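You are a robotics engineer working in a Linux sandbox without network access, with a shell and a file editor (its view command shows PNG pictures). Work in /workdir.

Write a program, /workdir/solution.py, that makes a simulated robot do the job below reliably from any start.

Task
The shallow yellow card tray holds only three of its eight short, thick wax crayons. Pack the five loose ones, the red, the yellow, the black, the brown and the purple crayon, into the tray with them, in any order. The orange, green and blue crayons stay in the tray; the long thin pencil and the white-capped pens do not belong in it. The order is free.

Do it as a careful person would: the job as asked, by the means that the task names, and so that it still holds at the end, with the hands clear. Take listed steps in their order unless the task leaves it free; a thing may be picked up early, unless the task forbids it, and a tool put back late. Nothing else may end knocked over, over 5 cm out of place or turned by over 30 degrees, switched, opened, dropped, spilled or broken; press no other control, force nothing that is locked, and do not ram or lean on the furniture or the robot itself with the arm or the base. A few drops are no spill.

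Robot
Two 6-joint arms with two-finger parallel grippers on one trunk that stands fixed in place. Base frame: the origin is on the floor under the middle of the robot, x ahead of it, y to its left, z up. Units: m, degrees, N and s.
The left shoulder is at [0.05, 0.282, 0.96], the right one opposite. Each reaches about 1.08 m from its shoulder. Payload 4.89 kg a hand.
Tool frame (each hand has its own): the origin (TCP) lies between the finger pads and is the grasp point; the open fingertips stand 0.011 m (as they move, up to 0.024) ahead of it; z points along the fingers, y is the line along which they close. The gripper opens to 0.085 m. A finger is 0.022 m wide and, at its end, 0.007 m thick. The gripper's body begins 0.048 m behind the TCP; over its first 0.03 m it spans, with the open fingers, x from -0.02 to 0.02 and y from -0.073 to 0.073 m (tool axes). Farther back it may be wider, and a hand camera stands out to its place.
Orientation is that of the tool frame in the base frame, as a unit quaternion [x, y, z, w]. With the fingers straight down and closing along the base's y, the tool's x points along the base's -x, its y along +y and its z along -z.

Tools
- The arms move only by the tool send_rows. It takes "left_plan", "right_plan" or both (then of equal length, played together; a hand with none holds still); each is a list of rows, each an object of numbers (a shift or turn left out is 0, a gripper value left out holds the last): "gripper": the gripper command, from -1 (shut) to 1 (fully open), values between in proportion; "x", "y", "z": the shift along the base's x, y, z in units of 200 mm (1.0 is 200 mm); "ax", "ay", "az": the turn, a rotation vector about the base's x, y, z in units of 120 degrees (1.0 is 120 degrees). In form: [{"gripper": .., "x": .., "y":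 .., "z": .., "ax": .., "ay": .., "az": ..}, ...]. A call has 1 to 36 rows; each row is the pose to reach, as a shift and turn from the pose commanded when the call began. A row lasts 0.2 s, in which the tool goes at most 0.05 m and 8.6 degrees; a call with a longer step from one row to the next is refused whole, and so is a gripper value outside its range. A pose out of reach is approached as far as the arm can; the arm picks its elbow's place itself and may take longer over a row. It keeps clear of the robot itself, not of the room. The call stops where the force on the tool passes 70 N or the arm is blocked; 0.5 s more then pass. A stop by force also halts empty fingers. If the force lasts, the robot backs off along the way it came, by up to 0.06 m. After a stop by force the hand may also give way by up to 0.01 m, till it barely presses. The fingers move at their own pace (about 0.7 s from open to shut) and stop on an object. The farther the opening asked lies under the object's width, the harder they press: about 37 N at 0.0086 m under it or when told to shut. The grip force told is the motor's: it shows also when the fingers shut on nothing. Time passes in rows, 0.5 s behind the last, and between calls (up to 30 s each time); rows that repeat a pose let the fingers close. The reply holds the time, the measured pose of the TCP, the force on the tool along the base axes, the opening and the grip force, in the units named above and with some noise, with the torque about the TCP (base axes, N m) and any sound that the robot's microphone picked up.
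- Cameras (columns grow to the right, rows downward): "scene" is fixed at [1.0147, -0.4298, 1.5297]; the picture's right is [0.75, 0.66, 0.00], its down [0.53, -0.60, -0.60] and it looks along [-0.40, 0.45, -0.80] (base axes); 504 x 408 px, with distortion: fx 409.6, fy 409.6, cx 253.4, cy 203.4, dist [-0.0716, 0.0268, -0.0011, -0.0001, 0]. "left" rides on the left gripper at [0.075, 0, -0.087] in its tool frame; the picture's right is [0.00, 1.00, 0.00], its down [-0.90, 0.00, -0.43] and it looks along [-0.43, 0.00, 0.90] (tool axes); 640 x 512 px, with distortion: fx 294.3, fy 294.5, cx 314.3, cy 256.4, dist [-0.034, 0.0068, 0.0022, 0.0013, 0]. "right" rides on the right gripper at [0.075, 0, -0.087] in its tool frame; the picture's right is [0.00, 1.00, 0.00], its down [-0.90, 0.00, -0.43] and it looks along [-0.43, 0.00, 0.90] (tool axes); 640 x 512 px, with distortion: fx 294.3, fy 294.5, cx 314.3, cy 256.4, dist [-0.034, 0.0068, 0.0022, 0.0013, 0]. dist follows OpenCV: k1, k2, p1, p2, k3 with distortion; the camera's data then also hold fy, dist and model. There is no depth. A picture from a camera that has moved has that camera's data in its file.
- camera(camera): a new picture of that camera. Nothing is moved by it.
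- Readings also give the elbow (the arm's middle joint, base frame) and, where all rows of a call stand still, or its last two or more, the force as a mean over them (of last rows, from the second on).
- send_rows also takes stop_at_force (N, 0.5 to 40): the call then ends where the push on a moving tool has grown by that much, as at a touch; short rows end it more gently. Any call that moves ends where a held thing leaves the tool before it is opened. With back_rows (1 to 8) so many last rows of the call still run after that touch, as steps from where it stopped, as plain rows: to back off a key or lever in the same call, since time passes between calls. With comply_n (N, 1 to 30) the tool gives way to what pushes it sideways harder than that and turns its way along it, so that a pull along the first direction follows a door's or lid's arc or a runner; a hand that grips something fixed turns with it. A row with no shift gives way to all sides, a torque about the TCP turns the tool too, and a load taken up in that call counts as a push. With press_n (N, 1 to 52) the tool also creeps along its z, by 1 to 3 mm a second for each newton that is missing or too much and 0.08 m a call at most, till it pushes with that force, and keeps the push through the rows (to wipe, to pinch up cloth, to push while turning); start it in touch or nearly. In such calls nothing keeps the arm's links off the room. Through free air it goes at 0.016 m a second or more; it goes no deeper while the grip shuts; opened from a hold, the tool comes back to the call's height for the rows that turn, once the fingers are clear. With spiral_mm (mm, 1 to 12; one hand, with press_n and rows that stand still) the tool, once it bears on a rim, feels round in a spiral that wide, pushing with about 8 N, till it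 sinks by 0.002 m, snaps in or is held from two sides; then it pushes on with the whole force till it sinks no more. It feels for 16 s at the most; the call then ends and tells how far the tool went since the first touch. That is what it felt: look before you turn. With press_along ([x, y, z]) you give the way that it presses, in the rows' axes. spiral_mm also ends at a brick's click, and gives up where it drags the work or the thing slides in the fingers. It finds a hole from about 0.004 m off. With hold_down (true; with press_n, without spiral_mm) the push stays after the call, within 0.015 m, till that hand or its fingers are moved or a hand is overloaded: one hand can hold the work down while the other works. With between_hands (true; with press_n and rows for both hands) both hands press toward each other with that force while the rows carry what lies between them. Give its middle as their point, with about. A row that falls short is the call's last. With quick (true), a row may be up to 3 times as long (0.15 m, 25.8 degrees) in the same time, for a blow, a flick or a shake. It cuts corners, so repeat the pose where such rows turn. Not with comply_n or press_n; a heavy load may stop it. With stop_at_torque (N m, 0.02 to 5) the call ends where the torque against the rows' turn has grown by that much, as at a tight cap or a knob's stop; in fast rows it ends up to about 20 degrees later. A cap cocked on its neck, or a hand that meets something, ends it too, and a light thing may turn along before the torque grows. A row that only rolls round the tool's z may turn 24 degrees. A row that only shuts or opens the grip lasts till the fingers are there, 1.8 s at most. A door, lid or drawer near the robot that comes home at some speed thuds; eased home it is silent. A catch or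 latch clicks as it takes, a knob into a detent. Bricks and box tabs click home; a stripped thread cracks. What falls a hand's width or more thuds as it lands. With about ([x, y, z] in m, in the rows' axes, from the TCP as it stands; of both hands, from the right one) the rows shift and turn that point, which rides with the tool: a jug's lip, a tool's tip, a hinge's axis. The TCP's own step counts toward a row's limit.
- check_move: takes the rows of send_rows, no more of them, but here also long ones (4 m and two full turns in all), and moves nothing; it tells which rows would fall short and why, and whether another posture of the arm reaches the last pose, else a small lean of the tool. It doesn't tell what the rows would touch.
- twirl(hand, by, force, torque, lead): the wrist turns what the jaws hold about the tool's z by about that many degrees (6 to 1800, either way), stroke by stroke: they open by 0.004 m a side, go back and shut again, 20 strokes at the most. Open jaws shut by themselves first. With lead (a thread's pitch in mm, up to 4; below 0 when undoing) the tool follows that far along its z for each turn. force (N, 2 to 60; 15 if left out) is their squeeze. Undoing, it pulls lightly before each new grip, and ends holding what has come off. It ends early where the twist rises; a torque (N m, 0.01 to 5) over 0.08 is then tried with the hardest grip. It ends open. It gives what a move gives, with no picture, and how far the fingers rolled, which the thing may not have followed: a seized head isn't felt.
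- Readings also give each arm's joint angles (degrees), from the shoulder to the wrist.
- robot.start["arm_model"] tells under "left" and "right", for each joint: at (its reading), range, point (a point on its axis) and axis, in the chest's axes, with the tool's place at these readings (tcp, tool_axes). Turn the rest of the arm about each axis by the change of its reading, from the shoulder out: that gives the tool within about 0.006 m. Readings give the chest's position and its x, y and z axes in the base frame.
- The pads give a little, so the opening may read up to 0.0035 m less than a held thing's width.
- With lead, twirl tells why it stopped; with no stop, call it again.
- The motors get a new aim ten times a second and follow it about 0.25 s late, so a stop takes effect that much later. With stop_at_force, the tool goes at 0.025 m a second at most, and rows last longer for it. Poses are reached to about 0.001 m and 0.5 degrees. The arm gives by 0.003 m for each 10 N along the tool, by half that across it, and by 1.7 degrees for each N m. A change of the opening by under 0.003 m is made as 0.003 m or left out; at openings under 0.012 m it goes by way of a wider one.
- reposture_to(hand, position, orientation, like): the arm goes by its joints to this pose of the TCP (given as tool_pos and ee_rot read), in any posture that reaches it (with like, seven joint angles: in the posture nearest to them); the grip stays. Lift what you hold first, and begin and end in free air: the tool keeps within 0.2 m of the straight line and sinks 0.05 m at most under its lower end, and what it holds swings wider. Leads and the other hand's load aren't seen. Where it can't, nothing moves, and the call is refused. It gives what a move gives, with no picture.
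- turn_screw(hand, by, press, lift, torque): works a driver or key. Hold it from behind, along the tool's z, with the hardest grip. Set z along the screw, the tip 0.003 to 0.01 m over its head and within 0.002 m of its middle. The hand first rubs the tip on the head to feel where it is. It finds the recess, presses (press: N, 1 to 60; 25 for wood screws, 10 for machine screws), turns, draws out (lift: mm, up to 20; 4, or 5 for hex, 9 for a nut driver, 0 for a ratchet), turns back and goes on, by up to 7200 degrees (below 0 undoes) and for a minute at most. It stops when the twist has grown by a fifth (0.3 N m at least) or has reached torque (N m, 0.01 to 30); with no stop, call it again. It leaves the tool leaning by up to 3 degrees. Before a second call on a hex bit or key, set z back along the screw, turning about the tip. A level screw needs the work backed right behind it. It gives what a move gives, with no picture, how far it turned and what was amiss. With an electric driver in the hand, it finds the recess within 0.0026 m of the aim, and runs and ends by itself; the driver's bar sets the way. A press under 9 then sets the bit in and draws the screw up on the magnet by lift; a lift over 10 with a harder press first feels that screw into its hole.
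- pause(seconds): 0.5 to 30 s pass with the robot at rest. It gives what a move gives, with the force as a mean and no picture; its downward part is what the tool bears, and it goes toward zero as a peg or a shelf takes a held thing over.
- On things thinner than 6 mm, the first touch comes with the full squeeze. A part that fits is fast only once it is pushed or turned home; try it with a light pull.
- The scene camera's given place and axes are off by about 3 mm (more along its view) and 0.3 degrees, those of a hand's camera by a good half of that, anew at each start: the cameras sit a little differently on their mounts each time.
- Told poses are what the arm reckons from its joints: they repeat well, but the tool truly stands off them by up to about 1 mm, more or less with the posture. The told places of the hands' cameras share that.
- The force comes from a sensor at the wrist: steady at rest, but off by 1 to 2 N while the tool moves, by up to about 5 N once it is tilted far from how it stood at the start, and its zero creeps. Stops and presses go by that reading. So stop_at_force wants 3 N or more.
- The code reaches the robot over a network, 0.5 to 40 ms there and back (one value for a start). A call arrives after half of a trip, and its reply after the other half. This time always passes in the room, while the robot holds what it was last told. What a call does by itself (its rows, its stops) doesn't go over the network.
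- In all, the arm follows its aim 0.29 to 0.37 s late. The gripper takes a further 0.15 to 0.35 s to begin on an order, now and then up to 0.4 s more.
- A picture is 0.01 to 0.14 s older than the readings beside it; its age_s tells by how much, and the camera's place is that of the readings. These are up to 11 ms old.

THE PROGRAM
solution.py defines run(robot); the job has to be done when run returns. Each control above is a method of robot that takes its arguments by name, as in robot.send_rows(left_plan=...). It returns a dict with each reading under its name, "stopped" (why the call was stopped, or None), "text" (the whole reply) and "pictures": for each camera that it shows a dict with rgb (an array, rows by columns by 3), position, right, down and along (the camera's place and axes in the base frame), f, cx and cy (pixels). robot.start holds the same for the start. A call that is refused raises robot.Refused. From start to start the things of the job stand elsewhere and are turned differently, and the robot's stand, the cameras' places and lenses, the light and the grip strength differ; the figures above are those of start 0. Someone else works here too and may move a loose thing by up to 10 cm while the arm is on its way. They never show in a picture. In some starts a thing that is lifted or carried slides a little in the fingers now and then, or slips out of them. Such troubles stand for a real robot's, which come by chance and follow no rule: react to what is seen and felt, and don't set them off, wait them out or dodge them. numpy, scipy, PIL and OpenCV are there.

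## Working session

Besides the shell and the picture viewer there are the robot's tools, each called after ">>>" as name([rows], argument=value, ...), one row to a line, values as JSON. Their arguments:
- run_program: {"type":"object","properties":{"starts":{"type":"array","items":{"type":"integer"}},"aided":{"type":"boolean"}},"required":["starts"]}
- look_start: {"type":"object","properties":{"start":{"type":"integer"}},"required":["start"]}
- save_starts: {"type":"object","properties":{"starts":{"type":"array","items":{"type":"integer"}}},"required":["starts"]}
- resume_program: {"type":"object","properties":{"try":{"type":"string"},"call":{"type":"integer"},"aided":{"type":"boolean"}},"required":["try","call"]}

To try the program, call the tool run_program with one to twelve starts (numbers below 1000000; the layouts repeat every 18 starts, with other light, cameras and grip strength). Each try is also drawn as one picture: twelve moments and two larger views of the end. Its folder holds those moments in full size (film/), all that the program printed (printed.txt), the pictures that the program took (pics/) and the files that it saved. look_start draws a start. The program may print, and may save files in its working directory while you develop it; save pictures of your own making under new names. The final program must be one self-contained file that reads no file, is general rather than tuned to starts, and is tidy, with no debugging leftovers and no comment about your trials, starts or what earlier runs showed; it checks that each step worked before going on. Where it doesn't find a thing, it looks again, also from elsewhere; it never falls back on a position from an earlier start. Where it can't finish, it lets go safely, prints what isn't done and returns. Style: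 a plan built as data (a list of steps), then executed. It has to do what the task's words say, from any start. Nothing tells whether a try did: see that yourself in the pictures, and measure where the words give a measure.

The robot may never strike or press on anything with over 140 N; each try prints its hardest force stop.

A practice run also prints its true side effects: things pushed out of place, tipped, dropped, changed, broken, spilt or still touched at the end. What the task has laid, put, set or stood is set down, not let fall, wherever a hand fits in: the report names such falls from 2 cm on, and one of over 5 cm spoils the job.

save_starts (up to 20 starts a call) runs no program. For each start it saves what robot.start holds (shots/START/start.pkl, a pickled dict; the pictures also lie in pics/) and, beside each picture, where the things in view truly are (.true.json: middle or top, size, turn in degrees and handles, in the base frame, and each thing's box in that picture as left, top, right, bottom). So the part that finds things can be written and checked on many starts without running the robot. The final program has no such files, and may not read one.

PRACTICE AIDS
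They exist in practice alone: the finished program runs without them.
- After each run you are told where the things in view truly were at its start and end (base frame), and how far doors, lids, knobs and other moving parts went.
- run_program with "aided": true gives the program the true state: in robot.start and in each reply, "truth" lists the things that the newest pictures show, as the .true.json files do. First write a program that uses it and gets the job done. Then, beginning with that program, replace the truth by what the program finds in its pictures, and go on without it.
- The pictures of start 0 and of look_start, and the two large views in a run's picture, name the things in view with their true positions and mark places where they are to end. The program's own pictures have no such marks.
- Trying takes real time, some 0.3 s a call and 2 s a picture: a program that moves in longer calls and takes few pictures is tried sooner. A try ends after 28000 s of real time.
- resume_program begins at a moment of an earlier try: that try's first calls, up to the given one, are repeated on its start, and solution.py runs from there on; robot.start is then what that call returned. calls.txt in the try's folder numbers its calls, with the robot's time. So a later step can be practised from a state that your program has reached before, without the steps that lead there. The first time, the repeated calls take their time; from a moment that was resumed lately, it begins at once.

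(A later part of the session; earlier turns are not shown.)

```bash
cd /workdir && cat dev/sol.py | sed -n 420,820p
```

```text
    ends = cones + butts[::-1]
    tip = ends.argmax()
    signs = [np.clip(contrast.min(), 0, 1), flanks.mean(), flanks.min() + 0.05, cones[tip] + 0.05,
             butts[1 - tip] + 0.1, view.sample(view.free, wrapper).mean() > 0.8]
    flaws = (mottle / 0.45) ** 2 + ((gap - BAND_GAP - 1.5 * MM) / (8 * MM)) ** 2 + (misses / 0.5) ** 2
    matches = np.prod(np.power(signs, [0.65, 0.3, 0.1, 0.55, 0.3, 1])) * np.exp(-flaws)
    return Crayon(bands, contrast, ends[1] - ends[0], dict(zip(COLOURS, matches)))


def find_crayons(view, height):
    """The crayons in a picture, taken to lie level with their axes at this height."""
    found = []
    for crayon in sorted((fit_crayon(view, *place) for place in rod_places(view, height)), key=lambda c: -c.quality):
        shares_band = any(np.linalg.norm(other.bands - crayon.bands[:, None], axis=-1).min() < RADIUS
                          for other in found)
        lies_on = any(np.linalg.norm(other.axis - crayon.bands[:, None], axis=-1).min(1).max() < 4 * MM
                      for other in found)
        if crayon.quality > LIKELY and not shares_band and not lies_on:
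            found.append(crayon)
    return found


def name_crayons(crayons, known):
    """Crayons by colour. Each colour is given once, and less readily far from where it is known to lie."""
    def merit(crayon, colour):
        elsewhere = colour in known and level_distance(known[colour].centre, crayon.centre) > 40 * MM
        match = crayon.matches[colour]
        return (match > LIKELY) * (match * (0.75 if elsewhere else 1) - 0.7 * LIKELY)

    colours = list(COLOURS)
    merits = np.array([[merit(crayon, colour) for colour in colours] for crayon in crayons]).reshape(-1, len(colours))
    return {colours[k]: replace(crayons[i], colour=colours[k])
            for i, k in zip(*linear_sum_assignment(-merits)) if merits[i, k] > 0}


def triangulate(eyes, sightings):
    """The crayon that two eyes have sighted, with its bands at their true heights."""
    first, second = sightings
    bands = []
    for pair in zip(first.bands, second.bands[::1 if first.along @ second.along > 0 else -1]):
        rays = np.subtract(pair, eyes)
        lengths = np.linalg.lstsq(rays.T * [1, -1], eyes[1] - eyes[0], rcond=None)[0]
        bands.append((eyes + lengths[:, None] * rays).mean(0))
    return replace(first, bands=np.array(bands))


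def seats_in(tray, crayons):
    """(u, slant) by colour of the crayons that lie crosswise on the tray's floor.

    One that rests on others or on the rim looks longer or shorter than the rest, or reaches past a wall.
    """
    inside = [crayon for crayon in crayons.values() if tray.beyond(crayon.bands, TRAY_INNER).max() < 0]
    seats = {}
    for crayon in inside:
        tips = (1, -1) if abs(crayon.tip) < 0.25 else (1,)
        centres = [tray.local(crayon.bands.mean(0) + tip * BAND_SHIFT * crayon.pointing) for tip in tips]
        u, v = min(centres, key=lambda centre: abs(centre[1]))
        slant = abs(wrap(crayon.yaw - tray.yaw - 90, 180))
        within = abs(v) + HALF_LENGTH * np.cos(np.radians(slant)) < TRAY_INNER[1] + 1.3 * MM
        level = abs(crayon.gap - np.median([other.gap for other in inside])) < 0.9 * MM
        if slant < 20 and within and level:
            seats[crayon.colour] = (u, slant)
    return seats


# ---------------------------------------------------------------- moving

class Arm:
    """One arm with its gripper and camera. Poses are a TCP and (yaw, roll, pitch)."""

    def __init__(self, robot, side):
        self.robot, self.side, self.reading = robot, side, robot.start
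        self.goal = self.pose()
        self.camera_shift = 0.0   # of the camera on its mount, along the tool's y
        self.home = np.array([0.55, 0.4 if side == "left" else -0.4, self.goal[0][2]])
        model = robot.start["arm_model"][side]
        joints = np.array(model["point"]) + robot.start["chest position"]
        hinge, wrist_axis = np.array(model["axis"][1]), np.array(model["axis"][5])
        wrist_step = (joints[6] - joints[5]) @ wrist_axis
        wrist = joints[5] + wrist_step * wrist_axis
        self.shoulder, self.side_step, self.wrist_step = joints[0], (wrist - joints[0]) @ hinge, abs(wrist_step)
        self.links = [np.linalg.norm(np.cross(joints[b] - joints[a], hinge)) for a, b in ((1, 3), (3, 4))]
        self.tool_length = np.linalg.norm(np.add(model["tcp"], robot.start["chest position"]) - wrist)

    def pose(self):
        turn = Rotation.from_quat(self.reading[self.side + "_ee_rot"]) * FINGERS_DOWN.inv()
        return np.array(self.reading[self.side + "_tool_pos"]), turn.as_euler("ZXY", degrees=True) * [1, 1, -1]

    @property
    def width(self):
        return self.reading[self.side + "_width"]

    @property
    def holding(self):
        return 7.5 * MM < self.width < 11 * MM

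    @property
    def tip_height(self):
        tcp, angles = self.pose()
        return tcp[2] - finger_depth(angles, self.width)

    def bend(self, tcp, ahead):
        """The elbow's bend with the fingers pointing along `ahead`; zero where the arm is too short."""
        wrist = tcp - self.tool_length * ahead - self.shoulder
        swing = np.arctan2(wrist[..., 1], wrist[..., 0])
        swing = swing - np.arcsin(np.clip(self.side_step / np.hypot(wrist[..., 0], wrist[..., 1]), -1, 1))
        hinge = np.stack([-np.sin(swing), np.cos(swing), 0 * swing], -1)
        outward = np.cross(ahead, hinge)
        outward /= np.linalg.norm(outward, axis=-1, keepdims=True)
        span = ((wrist - self.wrist_step * outward - self.side_step * hinge) ** 2).sum(-1)
        a, b = self.links
        return np.degrees(np.arccos(np.clip((span - a * a - b * b) / (2 * a * b), -1, 1)))

    def posture(self, point, yaw, rolls, pitches):
        """(cost, angles) of the most upright way to work at a point with the tool along this yaw or against it."""
        angles = np.array([(wrap(yaw + flip), r, p) for flip in (0, 180) for r in rolls for p in pitches], float)
        ahead = orient(angles).apply([0, 0, 1])
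        bend = np.minimum(*(self.bend(point + UP * rise - 24 * MM * ahead, ahead) for rise in (0, HOVER)))
        turn, roll, pitch = np.abs(angles).T
        cost = 1.5 * roll + 0.5 * pitch + 0.7 * np.maximum(0, 30 - bend) + np.interp(turn, [0, 90, 135], [0, 1, 6])
        cost += OUT_OF_REACH * ((bend < 17) | (turn > 135))
        return cost.min(), angles[cost.argmin()]

    def viewpoint(self, tcp):
        """(steps, TCP, angles) for a look from here; where the arm is too short it draws back and leans, by steps."""
        eye = tcp + FINGERS_DOWN.apply(CAMERA)
        back = unit((self.shoulder - eye) * [1, 1, 0]) * 3 * MM
        for steps in range(100):
            angles = (0, 0, min(2 * steps, 20))
            tcp = eye + steps * back - orient(angles).apply(CAMERA)
            if self.bend(tcp, orient(angles).apply([0, 0, 1])) >= 25:
                break
        return steps, tcp, angles

    def move(self, tcp=None, angles=None, width=None, step=30 * MM, feel=None):
        """Go straight to a pose. With `feel` a touch of that force ends the move; tell whether it did."""
        start, start_angles = self.goal
        tcp = start if tcp is None else tcp
        angles = start_angles if angles is None else np.asarray(angles, float)
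        count = int(np.ceil(max(1, np.linalg.norm(tcp - start) / step, np.abs(angles - start_angles).sum() / 7)))
        if count > 36:
            halfway = (start + tcp) / 2, (start_angles + angles) / 2
            return self.move(*halfway, width, step, feel) or self.move(tcp, angles, width, step, feel)
        rows = []
        for share in np.arange(1, count + 1) / count:
            turn = orient(start_angles + share * (angles - start_angles)) * orient(start_angles).inv()
            values = np.r_[share * (tcp - start) / 0.2, turn.as_rotvec(degrees=True) / 120]
            rows.append(dict(zip(("x", "y", "z", "ax", "ay", "az"), values.tolist())))
        if width is not None:
            rows[0]["gripper"] = float(2 * width / OPEN - 1)
        guard = {"stop_at_force": feel} if feel else {}
        self.reading = self.robot.send_rows(**{self.side + "_plan": rows}, **guard)
        stopped = self.reading["stopped"]
        on_goal = np.linalg.norm(self.pose()[0] - tcp) < 2.5 * MM and np.abs(self.pose()[1] - angles).max() < 2
        self.goal = (tcp, angles) if on_goal and not stopped else self.pose()
        if stopped and not feel:
            raise Trouble(f"the {self.side} arm {stopped}")
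        return bool(stopped)

    def shift(self, offset, **how):
        return self.move(self.goal[0] + offset, **how)

    def set_width(self, width):
        for _ in range(3):
            self.move(width=width)
            if abs(self.width - width) < 2 * MM or (width == GRIP and self.reading[self.side + "_grip_force"] > 10):
                return

    def lower(self, height, force=TOUCH_FORCE):
        """Lower the fingertips to a height, or till they touch and then lift them off; tell how low they came."""
        for above, step in ((37 * MM, 12 * MM), (18 * MM, 2.5 * MM), (0, MM)):
            way = self.tip_height - height - above
            if way > MM and self.shift(-UP * way, step=step, feel=force):
                touch = self.tip_height
                self.shift(UP * 0.8 * MM)
                return touch
        return self.tip_height

    def feel_down(self, height):
        """Lower the fingertips till something is touched, and tell how far over `height` that was."""
        touch = self.lower(height - 12 * MM) - height
        if touch < -10.5 * MM:
            raise Trouble(f"the {self.side} hand felt nothing under it")
        return touch

    def let_go(self):
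        self.set_width(max(RELEASE, self.width + 4 * MM))
        self.shift(-orient(self.goal[1]).apply([0, 0, 22 * MM]), step=6 * MM)

    def look(self):
        view = View(self.robot.camera(camera=self.side)["pictures"][self.side])
        tcp, angles = self.pose()
        view.eye += orient(angles).apply([0, self.camera_shift, 0])
        view.hide_gripper(tcp, orient(angles), self.width)
        return view


# ---------------------------------------------------------------- the job

class Job:
    """What is known of the table, and the steps that work on it."""

    def __init__(self, robot):
        self.robot = robot
        self.arms = [Arm(robot, "left"), Arm(robot, "right")]
        self.arm = self.arms[0]   # the one at work
        self.tray = None
        self.table_felt = False
        self.seen = {}            # colour: the crayon as last seen
        self.row = {}             # colour: (u, slant) of those that lie crosswise on the tray's floor
        self.berths = []          # (point, yaw) of bare places on the table, where crayons have lain
        self.obstacles = []       # points where the fingers came down on something unseen
        self.lay_angles = None    # of the hand that holds a crayon, when it comes to lay it
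        self.in_hand = None       # that crayon's centre and pointing direction in the tool's frame
        self.tries = Counter()
        self.surveyed = self.checked = False

    @property
    def table(self):
        return self.tray.centre[2]

    def on_table(self, point):
        return np.array([point[0], point[1], self.table])

    # -- getting about

    def rise(self, arm):
        missing = self.table + HOVER - arm.tip_height if self.tray else 0
        if missing > 5 * MM:
            arm.shift(UP * missing, step=15 * MM)

    def park(self, arm):
        if level_distance(arm.goal[0], arm.home) > 20 * MM:
            self.rise(arm)
            arm.move(arm.home, (0, 0, 0), OPEN, step=40 * MM)

    def travel(self, arm, tcp, angles, width):
        """Bring an empty hand to a pose over the table, with the other one out of the way."""
        self.park(self.arms[arm is self.arms[0]])
        self.arm = arm
        self.rise(arm)
        arm.move(tcp, angles, width, step=40 * MM)

    def look_from(self, tcp, preferred=None):
        """A picture with a hand at this place, or as near to it as the arms reach."""
        preferred = preferred or min(self.arms, key=lambda arm: level_distance(arm.shoulder, tcp))
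        arm = min(self.arms, key=lambda arm: arm.viewpoint(tcp)[0] + 12 * (arm is not preferred))
        self.travel(arm, *arm.viewpoint(tcp)[1:], OPEN)
        return arm.look()

    # -- finding things

    def tray_sightings(self):
        yield find_tray(View(self.robot.camera(camera="scene")["pictures"]["scene"]))
        for x, y in ((0.75, 0.0), (0.75, 0.3), (0.75, -0.3), (0.9, 0.15), (0.9, -0.15), (0.55, 0.0)):
            yield find_tray(self.look_from(np.array([x, y, self.arm.home[2]])))

    def close_in(self, tray):
        """Look at a sighted tray from high up till all of it shows, and only then from near: (tray, view)."""
        table = self.table if self.table_felt else None
        for _ in range(3):
            if tray is None:
                break
            tray = find_tray(self.look_from(np.array([*tray.centre[:2], self.arm.home[2]])), table)
            if tray and tray.cover > 0.8:
                view = self.look_from(tray.centre + UP * TRAY_VIEW)
                return find_tray(view, table), view
        return None, None

    def locate_tray(self):
        """Find the tray and its filled end; its size in the pictures gives the table's height."""
        for sighting in self.tray_sightings():
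            tray, view = self.close_in(sighting)
            crayons = self.spot(view, tray.centre[2] + TRAY_FLOOR) if tray else {}
            places = [tray.local(crayons[colour].centre)[0] for colour in STAYING if colour in crayons]
            if places:
                tray.yaw += 180 * (np.mean(places) > 0)
                self.tray = tray
                self.take_seats(seats_in(tray, crayons))
                return
        raise Trouble("the tray is nowhere to be seen")

    def spot(self, view, ground):
        """Find, name and remember the crayons in a picture; only a clear sighting tells that one has gone elsewhere."""
        crayons = name_crayons(find_crayons(view, ground + RADIUS), self.seen)
        for colour, crayon in crayons.items():
            before = self.seen.get(colour)
            if (before is None or crayon.quality > min(CERTAIN, before.quality)
                    or level_distance(before.centre, crayon.centre) < 5 * MM):
                self.seen[colour] = crayon
        return crayons

    def take_seats(self, seats):
        """Enter crayons in the row; whichever was thought to lie in one of their places leaves it."""
        self.row = {colour: (u, slant) for colour, (u, slant) in self.row.items()
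                    if all(abs(u - other) > RADIUS for other, _ in seats.values())}
        self.row.update(seats)

    def search(self, colours, near):
        """Look over the table from one place after another, nearest first, till these crayons are found."""
        offsets = [(0, -0.17), (0, 0.17), (-0.1, 0), (0.1, 0), (0, -0.36), (0, 0.36), (0.14, -0.2), (0.14, 0.2),
                   (-0.14, -0.25), (-0.14, 0.25)]
        points = [self.tray.centre + [x, y, 0] for x, y in offsets]
        if near is not None:
            points = [self.on_table(near)] + sorted(points, key=lambda point: level_distance(point, near))
        for point in points:
            if all(colour in self.seen for colour in colours):
                break
            self.spot(self.look_from(point + UP * TABLE_VIEW), self.table)

    def survey(self):
        if not all(colour in self.row for colour in STAYING):
            self.inspect(*STAYING)
        self.search(self.to_do(), None)
        self.berths = [(self.on_table(c.centre), c.yaw) for c in self.seen.values() if not self.awkward(c.colour)]
        self.surveyed = True

    def at_tray(self, crayon):
        return self.tray.beyond(crayon.axis, TRAY_OUTER).min() < 0

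    def inspect(self, *expected, least=1):
        """Look into the tray from so many places, and from more till all that should lie in the row have shown there.

        A crayon that mostly shows out of place leaves the row. Tell which did not show at all; those keep their places.
        """
        wanted, votes = set(self.row) | set(expected), Counter()
        for count, offset in enumerate(TRAY_VIEWPOINTS, 1):
            view = self.look_from(self.tray.centre + UP * TRAY_VIEW + offset, self.arm)
            tray = find_tray(view, self.table)
            if tray is None or tray.cover < 0.6:
                self.locate_tray()
                continue
            tray = tray.turned_like(self.tray)
            if not tray.matches(self.tray, 7 * MM, 3):
                self.tray = tray
            crayons = self.spot(view, self.table + TRAY_FLOOR)
            seats = seats_in(tray, crayons)
            self.take_seats(seats)
            votes.update({colour: 1 if colour in seats else -1 for colour in crayons})
            if count >= least and all(colour in self.row and votes[colour] > 0 for colour in wanted):
                break
        self.row = {colour: seat for colour, seat in self.row.items() if votes.get(colour, 1) > 0}
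        return wanted - set(votes)

    # -- making room

    def widest_gap(self):
        """The widest bare stretch of the tray's floor: its two ends in u and the number of crayons beyond each."""
        spans = sorted((u, RADIUS + 14 * MM * np.tan(np.radians(slant))) for u, slant in self.row.values())
        starts = [-TRAY_INNER[0]] + [u + half for u, half in spans]
        ends = [u - half for u, half in spans] + [TRAY_INNER[0]]
        index = int(np.argmax(np.subtract(ends, starts)))
        return starts[index], ends[index], index, len(spans) - index

    def lane(self):
        """The u at which the next crayon is laid, and whether the fingers can reach the floor there."""
        start, end, _, _ = self.widest_gap()
        return min(start + FINGER_ROOM, (start + end) / 2), end - start > 2 * FINGER_ROOM - 3 * MM

    def make_room(self):
        """Close up the crayons on either side of the widest gap."""
        for way in (-1, 1, -1):
            start, end, before, after = self.widest_gap()
            face, count = (start, before) if way < 0 else (end, after)
            closed = way * (TRAY_INNER[0] - count * ROW_PITCH + MM)
            if count and way * (closed - face) > 5 * MM and end - start > 2 * PAD_HALF + 3 * MM:
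                entry = face - way * min(PAD_HALF + 5 * MM, (end - start) / 2)
                self.nudge(entry, closed - way * (PAD_HALF + 0.5 * MM))
                self.inspect()

    def nudge(self, entry, stop):
        self.rake(self.tray.floor_at(entry), self.tray.floor_at(stop), RELEASE)

    def stand_over(self, points, yaw, width):
        """Bring a hand that reaches all these points over the first of them, its pads along this yaw."""
        leans = range(-24, 25, 2)

        def choice(arm):
            farthest = max(points, key=lambda point: level_distance(point, arm.shoulder))
            cost, angles = arm.posture(farthest, yaw, leans, leans)
            return cost + 8 * (arm is not self.arm), arm, angles

        cost, arm, angles = min(map(choice, self.arms), key=lambda option: option[0])
        if cost < OUT_OF_REACH:
            self.travel(arm, tcp_over(points[0] + UP * CARRY, angles, width), angles, width)
        return cost < OUT_OF_REACH

    def rake(self, first, last, width):
        """Set the fingers down at one point and draw them to another, the pads' side edges ahead."""
        way = unit(last - first)
        if self.stand_over((first, last), np.degrees(np.arctan2(way[1], way[0])), width):
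            arm = self.arm
            if arm.feel_down(first[2]) < 3 * MM:
                arm.shift(UP * 0.7 * MM)
                arm.shift(last - first, step=2 * MM, feel=TOUCH_FORCE)
                arm.shift(-way * 3 * MM)
            self.rise(arm)

    def on_row(self, colour):
        """Whether a crayon lies crosswise between the tray's walls, but on other crayons or wedged between them."""
        crayon = self.seen.get(colour)
```

```bash
cd /workdir && cat dev/sol.py | sed -n 820,1250p
```

```text
        crayon = self.seen.get(colour)
        return (crayon is not None and abs(wrap(crayon.yaw - self.tray.yaw - 90, 180)) < 12
                and self.tray.beyond(crayon.centre, (TRAY_INNER[0], 8 * MM)) < 0)

    def press_home(self, colour):
        """Press such a crayon down to the floor; its neighbours give way."""
        self.gauge(colour, self.arm)
        if self.on_row(colour):
            limit = TRAY_INNER[0] - FINGER_PROFILE[-1][1]
            point = self.tray.floor_at(np.clip(self.tray.local(self.seen[colour].centre)[0], -limit, limit))
            if self.stand_over([point], self.tray.yaw + 90, SHUT):
                self.arm.lower(point[2] + RADIUS, PRESS_FORCE)
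                self.rise(self.arm)

    # -- moving a crayon

    def clearance(self, points, but):
        """How far these points keep beside or over the tray's walls, felt obstacles and all crayons but one."""
        beside = self.tray.beyond(points, (TRAY_OUTER + TRAY_INNER) / 2)
        over = np.maximum(0, points[:, 2] - (self.table + TRAY_RIM - 2 * MM))
        rooms = [np.hypot(beside, over).min() - 2 * MM]
        for colour, crayon in self.seen.items():
            if colour != but:
                offsets = np.maximum(points[:, None] - crayon.axis, [-np.inf, -np.inf, 0])
                rooms.append(np.linalg.norm(offsets, axis=-1).min() - RADIUS)
        rooms += [np.linalg.norm((points - point)[:, :2], axis=-1).min() - 2 * MM for point in self.obstacles]
        return min(rooms)

    def grip_place(self, crayon):
        """(room, point, opening): where at a crayon the fingertips find room on both sides, and how far open."""
        options = []
        for offset, depth, opening in product(np.array([0, -10, 10, -20, 20, -30]) * MM, (RADIUS, 3 * MM, 1.5 * MM),
                                              (STRADDLE, 19 * MM, 15 * MM)):
            point = crayon.centre + offset * crayon.pointing - UP * depth
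            room = self.clearance(footprint(point, crayon.along, opening), crayon.colour)
            options.append((min(room, 3 * MM) - abs(offset) / 20 + opening / 10 + depth / 3, room, point, opening))
        return max(options, key=lambda option: option[0])[1:]

    def free_berth(self, colour, near):
        """(point, yaw) of the nearest bare place on the table where a crayon can be put aside."""
        def room(berth):
            point, yaw = berth
            axis = point + np.linspace(-HALF_LENGTH, HALF_LENGTH, 30)[:, None] * heading(yaw)
            return min(self.clearance(axis, colour), 30 * MM) - level_distance(point, near) / 100

        if not self.berths:
            raise Trouble("no bare place on the table is known")
        return max(self.berths, key=room)

    def route(self, crayon, point, yaw):
        """(cost, arm, angles to pick, angles to lay); both have one pitch, so that the crayon stays level."""
        options = []
        for arm in self.arms:
            far_side = (crayon.centre[1] > self.tray.centre[1]) != (arm.side == "left")
            for pitch in range(-30, 31, 5):
                pick = arm.posture(self.on_table(crayon.centre), crayon.yaw, (-5, 0, 5), [pitch])
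                lay = arm.posture(point, yaw, range(-30, 31, 3), [pitch])
                options.append((pick[0] + lay[0] + 3 * far_side, arm, pick[1], lay[1]))
        return min(options, key=lambda option: option[0])

    def route_to_tray(self, crayon, ahead=0):
        return self.route(crayon, self.tray.floor_at(self.lane()[0] + ahead * ROW_PITCH), self.tray.yaw + 90)

    def awkward(self, colour):
        """Whether a crayon has to be put on bare table before it can be taken well enough to fit the tray."""
        crayon = self.seen.get(colour)
        if crayon is None:
            return False
        room, point, _ = self.grip_place(crayon)
        return (self.at_tray(crayon) or room < MM or level_distance(point, crayon.centre) > 12 * MM
                or self.route_to_tray(crayon)[0] >= OUT_OF_REACH)

    def push_clear(self, crayon):
        """If the fingers find no room beside a crayon on the table, push it lengthwise till they do; tell if so."""
        if self.at_tray(crayon) or self.grip_place(crayon)[0] >= MM:
            return False
        berth, across = self.free_berth(crayon.colour, crayon.centre)[0], np.cross(UP, crayon.along)
        options = []
        for way, length in product((-1, 1), np.arange(30, 101, 10) * MM):
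            ahead = way * crayon.along
            pushed = replace(crayon, bands=crayon.bands + length * ahead)
            gain = min(self.grip_place(pushed)[0], 3 * MM) - (length + 3 * level_distance(pushed.centre, berth)) / 100
            gain += min(self.clearance(pushed.axis, crayon.colour), 2 * MM)
            for aside in np.arange(-8, 9, 2) * MM:
                last = self.on_table(pushed.centre) + aside * across - (HALF_LENGTH + PAD_HALF) * ahead
                first = last - (length + 7 * MM) * ahead
                path = np.vstack([footprint(point, ahead, SHUT) for point in np.linspace(first, last, 6)])
                options.append((gain + min(self.clearance(path, crayon.colour), 2 * MM) - abs(aside) / 5, first, last))
        self.rake(*max(options, key=lambda option: option[0])[1:], SHUT)
        return True

    def gauge(self, colour, arm):
        """Look at a crayon at the tray from two sides, which tells how high it lies and how it slopes."""
        near, eyes, sightings = self.on_table((self.seen.pop(colour).centre + self.tray.centre) / 2), [], []
        for offset in TRAY_VIEWPOINTS[1:]:
            view = self.look_from(near + UP * TRAY_VIEW + offset, arm)
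            self.follow_tray(view, 0, 0)
            crayons = self.spot(view, self.table + TRAY_FLOOR)
            for rise in (TRAY_RIM / 2, TRAY_RIM):
                higher = name_crayons(find_crayons(view, self.table + rise + RADIUS), self.seen).get(colour)
                if higher and (colour not in crayons or higher.quality > crayons[colour].quality):
                    crayons[colour] = higher
            if colour in crayons:
                eyes.append(view.eye)
                sightings.append(crayons)
            if len(eyes) > 1 and level_distance(*eyes[-2:]) > 25 * MM:
                earlier = sightings[-2]
                both = {c: triangulate(eyes[-2:], (earlier[c], crayons[c])) for c in crayons if c in earlier}
                # Those in the row tell how far off the camera's own height is.
                errors = [c.centre[2] - self.table - TRAY_FLOOR - RADIUS for c in map(both.get, self.row) if c]
                crayon = replace(both[colour], bands=both[colour].bands - UP * np.median(errors or [0]))
                if abs(crayon.gap - BAND_GAP) < 2.5 * MM:
                    self.seen[colour] = crayon
                    return
        self.seen.pop(colour, None)

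    def aim(self, colour, aside):
        """Hover over a crayon till pictures show it right under the fingers: (crayon, angles to pick it)."""
        last_place = None
        for _ in range(8):
            self.search([colour], last_place)
            if colour not in self.seen:
                raise Trouble(f"the {colour} crayon is nowhere to be seen")
            before = self.seen[colour]
            if not aside and self.awkward(colour):
                raise Trouble(f"the {colour} crayon lies awkwardly")
            cost, arm, angles, self.lay_angles = (self.route(before, *self.free_berth(colour, before.centre))
                                                  if aside else self.route_to_tray(before))
            if cost >= OUT_OF_REACH:
                raise Trouble(f"the {colour} crayon is out of reach")
            last_place, raised = self.on_table(before.centre), self.at_tray(before)
            if raised:
                self.gauge(colour, arm)
            self.travel(arm, tcp_over(last_place + UP * HOVER, angles, STRADDLE), angles, STRADDLE)
            if not raised:
                del self.seen[colour]
                self.look_around()
            now = self.seen.get(colour)
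            distance, angle = (25 * MM, 20) if raised else (8 * MM, 5)
            turn = wrap(now.yaw - angles[0], 180) if now else None
            if now and level_distance(now.centre, last_place) < distance and abs(turn) < angle:
                if aside and self.push_clear(now):
                    del self.seen[colour]
                elif aside or not self.awkward(colour):
                    return now, angles + [turn, 0, 0]
        raise Trouble(f"the {colour} crayon does not show where it should")

    def follow_tray(self, view, distance, angle):
        """Take the tray's place from a picture that shows it well, if it differs by so much from the known one."""
        tray = find_tray(view, self.table)
        if tray and tray.cover > 0.7 and not tray.matches(self.tray, distance, angle):
            self.tray = tray.turned_like(self.tray)

    def look_around(self):
        view = self.arm.look()
        self.spot(view, self.table)
        self.follow_tray(view, 10 * MM, 5)

    def pick(self, colour, aside=False):
        crayon, angles = self.aim(colour, aside)
        _, point, opening = self.grip_place(crayon)
        arm, centre = self.arm, crayon.centre
        arm.move(tcp_over(self.on_table(point) + UP * CARRY, angles, opening), angles, opening, step=12 * MM)
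        if self.at_tray(crayon):
            arm.lower(point[2] - MM)
        else:
            touch = arm.feel_down(self.table)
            if touch > 3 * MM and self.table_felt:
                finger = (opening / 2 + PAD_THICK) * heading(crayon.yaw + 90)
                self.obstacles += [point - finger, point + finger]
                raise Trouble(f"something is in the fingers' way at the {colour} crayon")
            self.tray.centre[2] += touch
            self.table_felt, centre = True, self.on_table(centre) + UP * RADIUS
        arm.set_width(GRIP)
        if not arm.holding:
            raise Trouble(f"the fingers did not close on the {colour} crayon alone")
        tcp, angles = arm.pose()
        self.in_hand = orient(angles).inv().apply([centre - tcp, crayon.pointing]) * [1, 0, 1]
        del self.seen[colour]
        arm.shift(UP * (CARRY + TRAY_FLOOR), step=12 * MM)
        self.check_grip(colour)

    def check_grip(self, colour):
        if not self.arm.holding:
            raise Trouble(f"the {colour} crayon has slipped out of the fingers")

    def carry(self, point, angles):
        """Turn the held crayon where it is, if the arm reaches that far, and bring it low over a point."""
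        arm = self.arm
        tcp = point + UP * (RADIUS + CARRY) - orient(angles).apply(self.in_hand[0])
        here = np.array([*arm.goal[0][:2], tcp[2]])
        if abs(angles[0] - arm.goal[1][0]) > 20 and arm.bend(here, orient(angles).apply([0, 0, 1])) > 20:
            arm.move(here, angles)
        arm.move(tcp, angles, step=CARRY_STEP)

    def measure_hold(self, view, colour):
        """See where the crayon sits in the fingers. It also shows how far the camera is off to the side."""
        arm = self.arm
        tcp, angles = arm.pose()
        turn, ahead = orient(angles), heading(angles[0])
        centre, pointing = turn.apply(self.in_hand)
        held = fit_crayon(view, tcp + centre - BAND_SHIFT * pointing, ahead, reach=16)
        stretch = held.gap - BAND_GAP
        if held.contrast.min() < 0.15 or not -4 * MM < stretch < 5 * MM or held.tip * (held.along @ pointing) < -0.3:
            raise Trouble(f"the {colour} crayon has slid in the fingers")
        # A crayon that sits higher in the fingers looks longer and farther from the camera.
        middle = held.bands[0] + ahead * (BAND_GAP / 2 - stretch)
        sideways = turn.inv().apply(middle - tcp)[1]
        arm.camera_shift -= sideways
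        view.eye -= turn.apply([0, sideways, 0])
        self.in_hand[0] = turn.inv().apply(middle + BAND_SHIFT * pointing - tcp) * [1, 0, 1]

    def lay(self, colour):
        """Bring the held crayon over its lane, line it up by eye, and set it on the tray's floor."""
        arm, angles = self.arm, self.lay_angles
        u, roomy = self.lane()
        self.carry(self.tray.floor_at(u), angles)
        for _ in range(5):
            self.check_grip(colour)
            view = arm.look()
            self.measure_hold(view, colour)
            tray = find_tray(view, self.table)
            if tray is None:
                raise Trouble("the tray is not where it was")
            lined_up = tray.matches(self.tray, 8 * MM, 3)
            self.tray = tray.turned_like(self.tray)
            angles = angles + [wrap(self.tray.yaw + 90 - angles[0], 180), 0, 0]
            if not lined_up:
                cost, angles = arm.posture(self.tray.floor_at(u), angles[0], range(-30, 31, 3), angles[2:])
                if cost >= OUT_OF_REACH:
                    raise Trouble("the tray has gone out of this hand's reach")
                u, roomy = self.lane()
            self.carry(self.tray.floor_at(u), angles)
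            if lined_up:
                touch = arm.feel_down(self.table + TRAY_FLOOR)
                self.check_grip(colour)
                if touch < (6 * MM if roomy else TRAY_RIM):
                    arm.let_go()
                    return
                u += 2 * MM
                self.carry(self.tray.floor_at(u), angles)
        raise Trouble(f"the {colour} crayon does not go into the tray")

    def put_aside(self, colour):
        """Set the held crayon down on a place that is seen to be bare."""
        arm, berth = self.arm, None
        arm.shift(UP * max(0, self.table + CARRY - arm.tip_height), step=12 * MM)
        for _ in range(3):
            tcp, (_, _, pitch) = arm.pose()
            best = self.free_berth(colour, tcp)
            cost, angles = arm.posture(*best, range(-30, 31, 3), [pitch])
            if best is berth or cost >= OUT_OF_REACH:
                break
            berth = best
            self.carry(berth[0] + UP * TRAY_FLOOR, angles)
            self.look_around()
        self.check_grip(colour)
        arm.feel_down(self.table)
        arm.let_go()
        self.seen.pop(colour, None)
        self.search([colour], arm.pose()[0])

    # -- checking

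    def check_packed(self, colour):
        self.inspect(colour)
        if colour not in self.row:
            raise Trouble(f"the {colour} crayon does not lie in the row")

    def check_all(self):
        for colour in self.inspect(least=3):
            self.row.pop(colour, None)
            self.seen.pop(colour, None)
        if self.to_do():
            raise Trouble("not all crayons lie in the tray")
        self.checked = True

    def recover(self, colour):
        """After trouble: free the hand and see how things stand."""
        arm = self.arm
        arm.move()
        if arm.holding and self.in_hand is not None:
            self.put_aside(colour)
        elif arm.reading[arm.side + "_grip_force"] > 5 or arm.width < RELEASE - 2 * MM:
            arm.let_go()
        where = arm.pose()[0]
        self.inspect()
        if colour is not None and colour not in self.row:
            self.seen.pop(colour, None)
            self.search([colour], where)

    def withdraw(self):
        """Set down whatever is still held, and take both hands clear."""
        if self.arm.holding and self.tray:
            self.arm.feel_down(self.table)
            self.arm.let_go()
        for arm in self.arms:
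            self.park(arm)

    # -- planning

    def to_do(self):
        return [colour for colour in COLOURS if colour not in self.row and self.tries[colour] < TRIES]

    def order(self):
        """Those at the tray first; then one side after the other, nearest first, so none is carried over another."""
        known = [self.seen[colour] for colour in self.to_do() if colour in self.seen]
        known.sort(key=lambda crayon: (self.tries[crayon.colour] > 1, level_distance(crayon.centre, self.tray.centre)))
        first = [c for c in known if self.at_tray(c)]
        left, right = ([c for c in known if not self.at_tray(c) and (c.centre[1] > self.tray.centre[1]) == side]
                       for side in (True, False))
        rest = min(left + right, right + left,
                   key=lambda crayons: sum(self.route_to_tray(c, k)[0] ** 2 for k, c in enumerate(crayons)))
        return [c.colour for c in first + rest] + [colour for colour in self.to_do() if colour not in self.seen]


def build_plan(job):
    """The steps that remain, each as (the crayon that it serves, what to call, its arguments)."""
    if job.tray is None:
        return [(None, job.locate_tray, ())] if job.tries[None] < 2 else []
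    if not job.surveyed:
        return [(None, job.survey, ())]
    plan = []
    for colour in job.order():
        if job.on_row(colour) and job.tries[colour] % 2:
            plan += [(colour, job.press_home, (colour,)), (colour, job.check_packed, (colour,))]
            continue
        if job.awkward(colour):
            plan += [(colour, job.pick, (colour, True)), (colour, job.put_aside, (colour,)), (colour, job.inspect, ())]
        plan += [(colour, job.make_room, ()), (colour, job.pick, (colour,)), (colour, job.lay, (colour,)),
                 (colour, job.check_packed, (colour,))]
    return [] if job.checked else plan + [(None, job.check_all, ())]


def execute(job, plan):
    """Carry out the steps in turn. Where one fails, tell why and return the steps that recover from it."""
    for colour, action, arguments in plan:
        try:
            action(*arguments)
        except (Trouble, job.robot.Refused) as trouble:
            print(f"{action.__name__}: {trouble}")
            job.tries[colour] += 1
            return [(colour, job.recover, (colour,))] if job.tray else []
    return []


def run(robot):
    job = Job(robot)
    plan = build_plan(job)
    while plan and sum(job.tries.values()) < SETBACKS:
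        plan = execute(job, plan) or build_plan(job)
    execute(job, [(None, job.withdraw, ())])
    missing = ", ".join(colour for colour in COLOURS if colour not in job.row)
    print(f"Not done. Not seen to lie in the tray: {missing}." if missing else "All eight crayons lie in the tray.")
```

```bash
cd /workdir && cat dev/faults.py; cat dev/build.sh; cat dev/hook.py; cat dev/tr.sh; cat dev/summ.py
```

```text
# ---- fault injection (development only)
FAULTS = __FAULTS__
_F = {'todo': None, 'armed': None, 'done': set()}
_init = Job.__init__
def _finit(s, robot):
    _init(s, robot)
    seed = int(abs(sum(robot.start['left_tool_pos']) + 3 * sum(robot.start['right_tool_pos'])) * 1e4)
    _F['rng'] = np.random.default_rng(seed); _F['todo'] = [FAULTS[k % len(FAULTS)] for k in _F['rng'].permutation(max(5, len(FAULTS)))]
Job.__init__ = _finit
def _shot(s, name):
    cv2.imwrite(f"fault_{len(_F['done'])}_{name}.jpg", np.asarray(s.robot.camera(camera='scene')['pictures']['scene']['rgb'])[..., ::-1]) if 0 else None
def _jump(rng, lo=0.03):
    return heading(rng.uniform(0, 360)) * rng.uniform(lo, 0.1)
_pick, _aim, _lay = Job.pick, Job.aim, Job.lay
def _fpick(s, colour, aside=False):
    rng = _F['rng']
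    if not aside and colour not in _F['done'] and colour not in STAYING:
        _F['done'].add(colour); _F['armed'] = _F['todo'].pop(0) if _F['todo'] else None
        _log('FAULT', colour, _F['armed'])
        if _F['armed'] == 'moved':
            c = s.seen[colour]; j = _jump(rng); d = heading(c.yaw + rng.uniform(-40, 40)) * BAND_GAP / 2
            s.seen[colour] = replace(c, bands=c.bands.mean(0) + j + np.array([-d, d])); _log('  fault', _r(j))
    return _pick(s, colour, aside)
_fpick.__name__ = 'pick'; Job.pick = _fpick
def _faim(s, colour, aside):
    c, angles = _aim(s, colour, aside); rng = _F['rng']; k = _F['armed']
    if k in ('late', 'slide', 'tilt'):
        _F['armed'] = None; _F['undo'] = 0
        if k == 'late': j = heading(c.yaw + 90) * rng.choice([-1, 1]) * rng.uniform(.012, .035); c = replace(c, bands=c.bands + j); _log('  fault', _r(j))
        if k == 'slide': j = rng.choice([-1, 1]) * rng.uniform(.005, .02); c = replace(c, bands=c.bands + j * c.along); _log('  fault', _r(j))
        if k == 'tilt': j = rng.uniform(2, 12); angles = angles + [0, 0, j if abs(angles[0]) < 90 else -j]; _log('  fault', j)
    return c, angles
Job.aim = _faim
def _lose(s, colour):
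    s.arm.move(); s.arm.move(width=GRIP)
    raise Trouble('injected slip')
def _flay(s, colour):
    rng = _F['rng']; k = _F['armed']; _F['armed'] = None; arm = s.arm
    if k == 'tray':
        j = _jump(rng); y = rng.uniform(-25, 25); s.tray = Tray(s.tray.centre + j, s.tray.yaw + y, 1); _log('  fault', _r(j), y)
    if k == 'fall':
        _log('  fault'); arm.move(width=RELEASE + 4 * MM); _lose(s, colour)
    if k == 'roll':
        angles = s.lay_angles; tcp = s.tray.floor_at(s.lane()[0]) + UP * (RADIUS + CARRY) - orient(angles).apply(s.in_hand[0])
        arm.move(np.array([*arm.goal[0][:2], tcp[2]]), [angles[0], *arm.goal[1][1:]])
        start = arm.goal[0]; n = np.linalg.norm(tcp - start); step = unit(tcp - start) * CARRY_STEP; rows = int(n / CARRY_STEP); at = rng.integers(0, max(1, rows - 1)); rows = min(rows, at + 3)
        plan = [dict(zip('xyz', ((i + 1) * step / .2).tolist())) for i in range(rows)]; plan[at]['gripper'] = -0.5
        arm.reading = arm.robot.send_rows(**{arm.side + '_plan': plan}); arm.goal = (start + rows * step, arm.goal[1]); _log('  fault from', _r(start), 'row', at, 'of', n / CARRY_STEP, 'step', _r(step)); _lose(s, colour)
    if k in ('over', 'rim', 'row', 'askew', 'wall', 'side', 'path'):
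        u0 = s.lane()[0]; dy = 0; sign = rng.choice([-1, 1])
        u, v = {'over': (rng.uniform(-.07, .07), rng.uniform(-.06, .06)), 'rim': (rng.uniform(min(u0 - .02, .04), .05), sign * rng.uniform(.008, .04)), 'row': (rng.uniform(-.055, max(u0 - .025, -.05)), rng.uniform(-.003, .003)),
                'askew': (.03, 0), 'wall': (sign * .078, rng.uniform(-.015, .015)), 'side': (0, 0), 'path': (0, 0)}[k]
        if k == 'path':
            way = s.tray.local(arm.goal[0]) - [u0, 0]; u, v = [u0, 0] + unit(way) * rng.uniform(0.01, min(.11, np.linalg.norm(way)))
        if k == 'askew': dy = sign * rng.uniform(20, 70)
        point, yaw = s.tray.floor_at(u) + v * heading(s.tray.yaw + 90), s.tray.yaw + 90 + dy
        if k == 'side':
            o = [c for n, c in s.seen.items() if n not in s.row and n != colour]
            if not o: return _lay(s, colour)
            o = min(o, key=lambda c: level_distance(c.centre, arm.goal[0])); point, yaw = s.on_table(o.centre) + UP * TRAY_FLOOR + sign * .0125 * heading(o.yaw + 90) + rng.uniform(-.01, .01) * o.along, o.yaw
        cost, angles = arm.posture(point, yaw, range(-30, 31, 3), s.lay_angles[2:]); _log('  fault', _r([u, v]), dy, cost)
        if cost < OUT_OF_REACH and point[0] > .735:
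            s.carry(point, angles)
            if k in ('wall', 'side'): arm.shift(-UP * 12 * MM * (1 if k == 'wall' else 1.6), step=5 * MM)
            arm.move(width=RELEASE + 2 * MM); _lose(s, colour)
    return _lay(s, colour)
_flay.__name__ = 'lay'; Job.lay = _flay
#!/bin/sh
# build.sh ["['fault', ...]"]
cd /workdir/dev; cat sol.py hook.py > ../solution.py
[ -n "$1" ] && sed "s/__FAULTS__/$1/" faults.py >> ../solution.py
python -c "compile(open('../solution.py').read(),'s','exec')"


# ---- development trace
import functools as _ft, time as _time
_f = open('trace.txt', 'w'); _S = {'pic': 0, 'call': 0}
def _log(*a): _f.write(' '.join(map(str, a)) + '\n'); _f.flush()
def _r(x, k=1000, n=1): return np.round(np.asarray(x, float) * k, n).tolist()
_move = Arm.move
def _tmove(s, tcp=None, angles=None, width=None, step=30 * MM, feel=None):
    want = s.goal[0] if tcp is None else tcp
    try: return _move(s, tcp, angles, width, step, feel)
    finally:
        r = s.reading; h = s.side; _S['call'] += 1; p, a = s.pose()
        extra = [k + ':' + str(v) for k, v in r.items() if 'sound' in k or 'hear' in k]
        _log('     ', _S['call'], h[0], r['t'], _r(p), _r(a, 1, 0), 'err', _r(p - want), 'F', r[h + '_wrist_force'], 'w', r[h + '_width'], r[h + '_grip_force'], 'elb', r[h + '_joint angles'][3], 'feel' * bool(feel), (r['stopped'] or '')[:90], *extra)
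Arm.move = _tmove
def _wrap(cls, name, show):
    f = getattr(cls, name)
    @_ft.wraps(f)
    def g(s, *a, **k):
        if show is None: _log(name.upper(), *[x for x in a if isinstance(x, (str, bool))])
        try: out = f(s, *a, **k)
        except Trouble as t:
            _log('  TROUBLE', name, t); raise
        if show: _log('  ', name, show(s, a, out))
        return out
    setattr(cls, name, g)
for _n in ('locate_tray', 'survey', 'make_room', 'pick', 'lay', 'put_aside', 'check_packed', 'check_all', 'recover', 'withdraw', 'press_home'): _wrap(Job, _n, None)
def _cnt(s, a, o): _S['call'] += 1; _S['pic'] += 1; return (_S['call'], s.side)
_wrap(Arm, 'look', _cnt)
_wrap(Arm, 'feel_down', lambda s, a, o: _r(o))
_seats = seats_in
def seats_in(tray, crayons):
    o = _seats(tray, crayons)
    _log('   take_stock', (_r(tray.centre), _r(tray.yaw, 1), round(tray.cover, 2), [(c, _r(u), _r(k, 1)) for c, (u, k) in sorted(o.items(), key=lambda x: x[1])], 'v', [_r(tray.local(crayons[c].centre)[1]) for c in o], 'q', round(float(min([crayons[c].quality for c in o] + [9])), 2), 'tip', round(float(min([abs(crayons[c].tip) for c in o] + [9])), 2)))
    out = [(c, _r(tray.local(x.centre)), _r(x.gap), round(wrap(x.yaw - tray.yaw - 90, 180))) for c, x in crayons.items() if c not in o and tray.beyond(x.axis, TRAY_OUTER).min() < 0]
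    if out: _log('   unseated', out, 'usual', _r(np.median([x.gap for x in crayons.values()])))
    return o
_wrap(Job, 'spot', lambda s, a, o: [(c, _r(x.centre[:2], 1000, 0), round(x.yaw), round(float(x.quality), 2), round(float(x.tip), 2), _r(x.gap)) for c, x in o.items() if c not in s.row or x.quality < 0.3])
_wrap(Job, 'measure_hold', lambda s, a, o: (_r(s.in_hand[0]), 'shift', _r(s.arm.camera_shift)))
_wrap(Job, 'nudge', lambda s, a, o: _r(a))
_wrap(Job, 'grip_place', lambda s, a, o: (a[0].colour, _r(o))) if 0 else None
def _show(s, c):
    if c is None: return None
    room, p, o = s.grip_place(c)
    return c.colour, _r(c.centre), 'uv', _r(s.tray.local(c.centre)), 'slant', round(wrap(c.yaw - s.tray.yaw - 90, 180)), 'z', _r(c.bands[:, 2] - s.table), 'gap', _r(c.gap), 'grip', _r([room, (p - c.centre) @ c.pointing, p[2] - s.table, o])
_wrap(Job, 'gauge', lambda s, a, o: _show(s, s.seen.get(a[0])))
_wrap(Job, 'push_clear', lambda s, a, o: (o, _show(s, a[0])))
_wrap(Job, 'rake', lambda s, a, o: (_r(a[0]), _r(a[1] - a[0]), _r(a[2])))
_wrap(Arm, 'lower', lambda s, a, o: (_r(a[0]), _r(o), *a[1:]))
_wrap(Job, 'order', lambda s, a, o: o)
_fit = fit_crayon
def fit_crayon(view, middle, along, reach=7):
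    c = _fit(view, middle, along, reach)
    if reach != 7: _log('   held gap', _r(c.gap), 'contrast', _r(c.contrast, 1, 2), 'tip', round(float(c.tip), 2), max(c.matches, key=c.matches.get), 'moved', _r((c.bands.mean(0) - middle) @ along))
    return c
#!/bin/sh
# tr.sh run from to : trace without moves and looks
sed -n "${2:-1},${3:-\$}p" /workdir/runs/$1/trace.txt | grep -v ' err \|^   look' | sed "s/'//g; s/\.0,/,/g; s/\.0\]/]/g; s/take_stock/stock/" | cut -c1-${4:-260}
import sys,glob,re,ast,numpy as np
for d in sorted(sum((glob.glob(f'/workdir/runs/{a}*') for a in sys.argv[1:]),[])):
    T=open(d+'/trace.txt').read().splitlines()
    st=[l for l in T if l.startswith('   take_stock')]
    if not st: print(d,'no stock'); continue
    P=[ast.literal_eval(l[len('   take_stock '):]) for l in st]; a,b=P[0],P[-1]
    held=[l for l in T if 'held gap' in l]
    g=[float(l.split()[2]) for l in held]; mv=[float(l.split()[-1]) for l in held]; c=[ast.literal_eval(re.search(r'contrast (\[.*?\])',l)[1]) for l in held]
    fd=[float(l.split()[1]) for l in T if l.startswith('   feel_down')]
    ang=np.array([ast.literal_eval(re.search(r'\] (\[.*?\]) err',l)[1]) for l in T if ' err ' in l]); elb=min(float(re.search(r'elb (\S+)',l)[1]) for l in T if ' err ' in l)
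    print(d.split('/')[-1],'looks',sum('   look' in l for l in T),'row',len(b[3]),'last u',b[3][-1][1],'slant',max(x[2] for x in b[3]),'|v|',max(np.abs(p[5]).max() for p in P if p[5]),'tray moved',np.round(np.subtract(b[0],a[0])[:2]).tolist(),round((b[1]-a[1]+90)%180-90,1),'gap',g,'mv',mv,'c',np.min(c,0).tolist(),'touch',min(fd),max(fd),'lean',np.abs(ang).max(0)[1:].tolist(),'elb',elb)
    for i,l in enumerate(T):
        if 'TROUBLE' in l or 'sound' in l or ('stopped' in l and 'changed by as much' not in l): print('     ',i+1,l.strip()[:260])
```

```bash
cd /workdir/dev && python -c "import sol" && cd .. && sh dev/build.sh "['path','path','path','roll','over','rim','row','askew','wall']" && wc -l solution.py
```

```text
1298 solution.py
```

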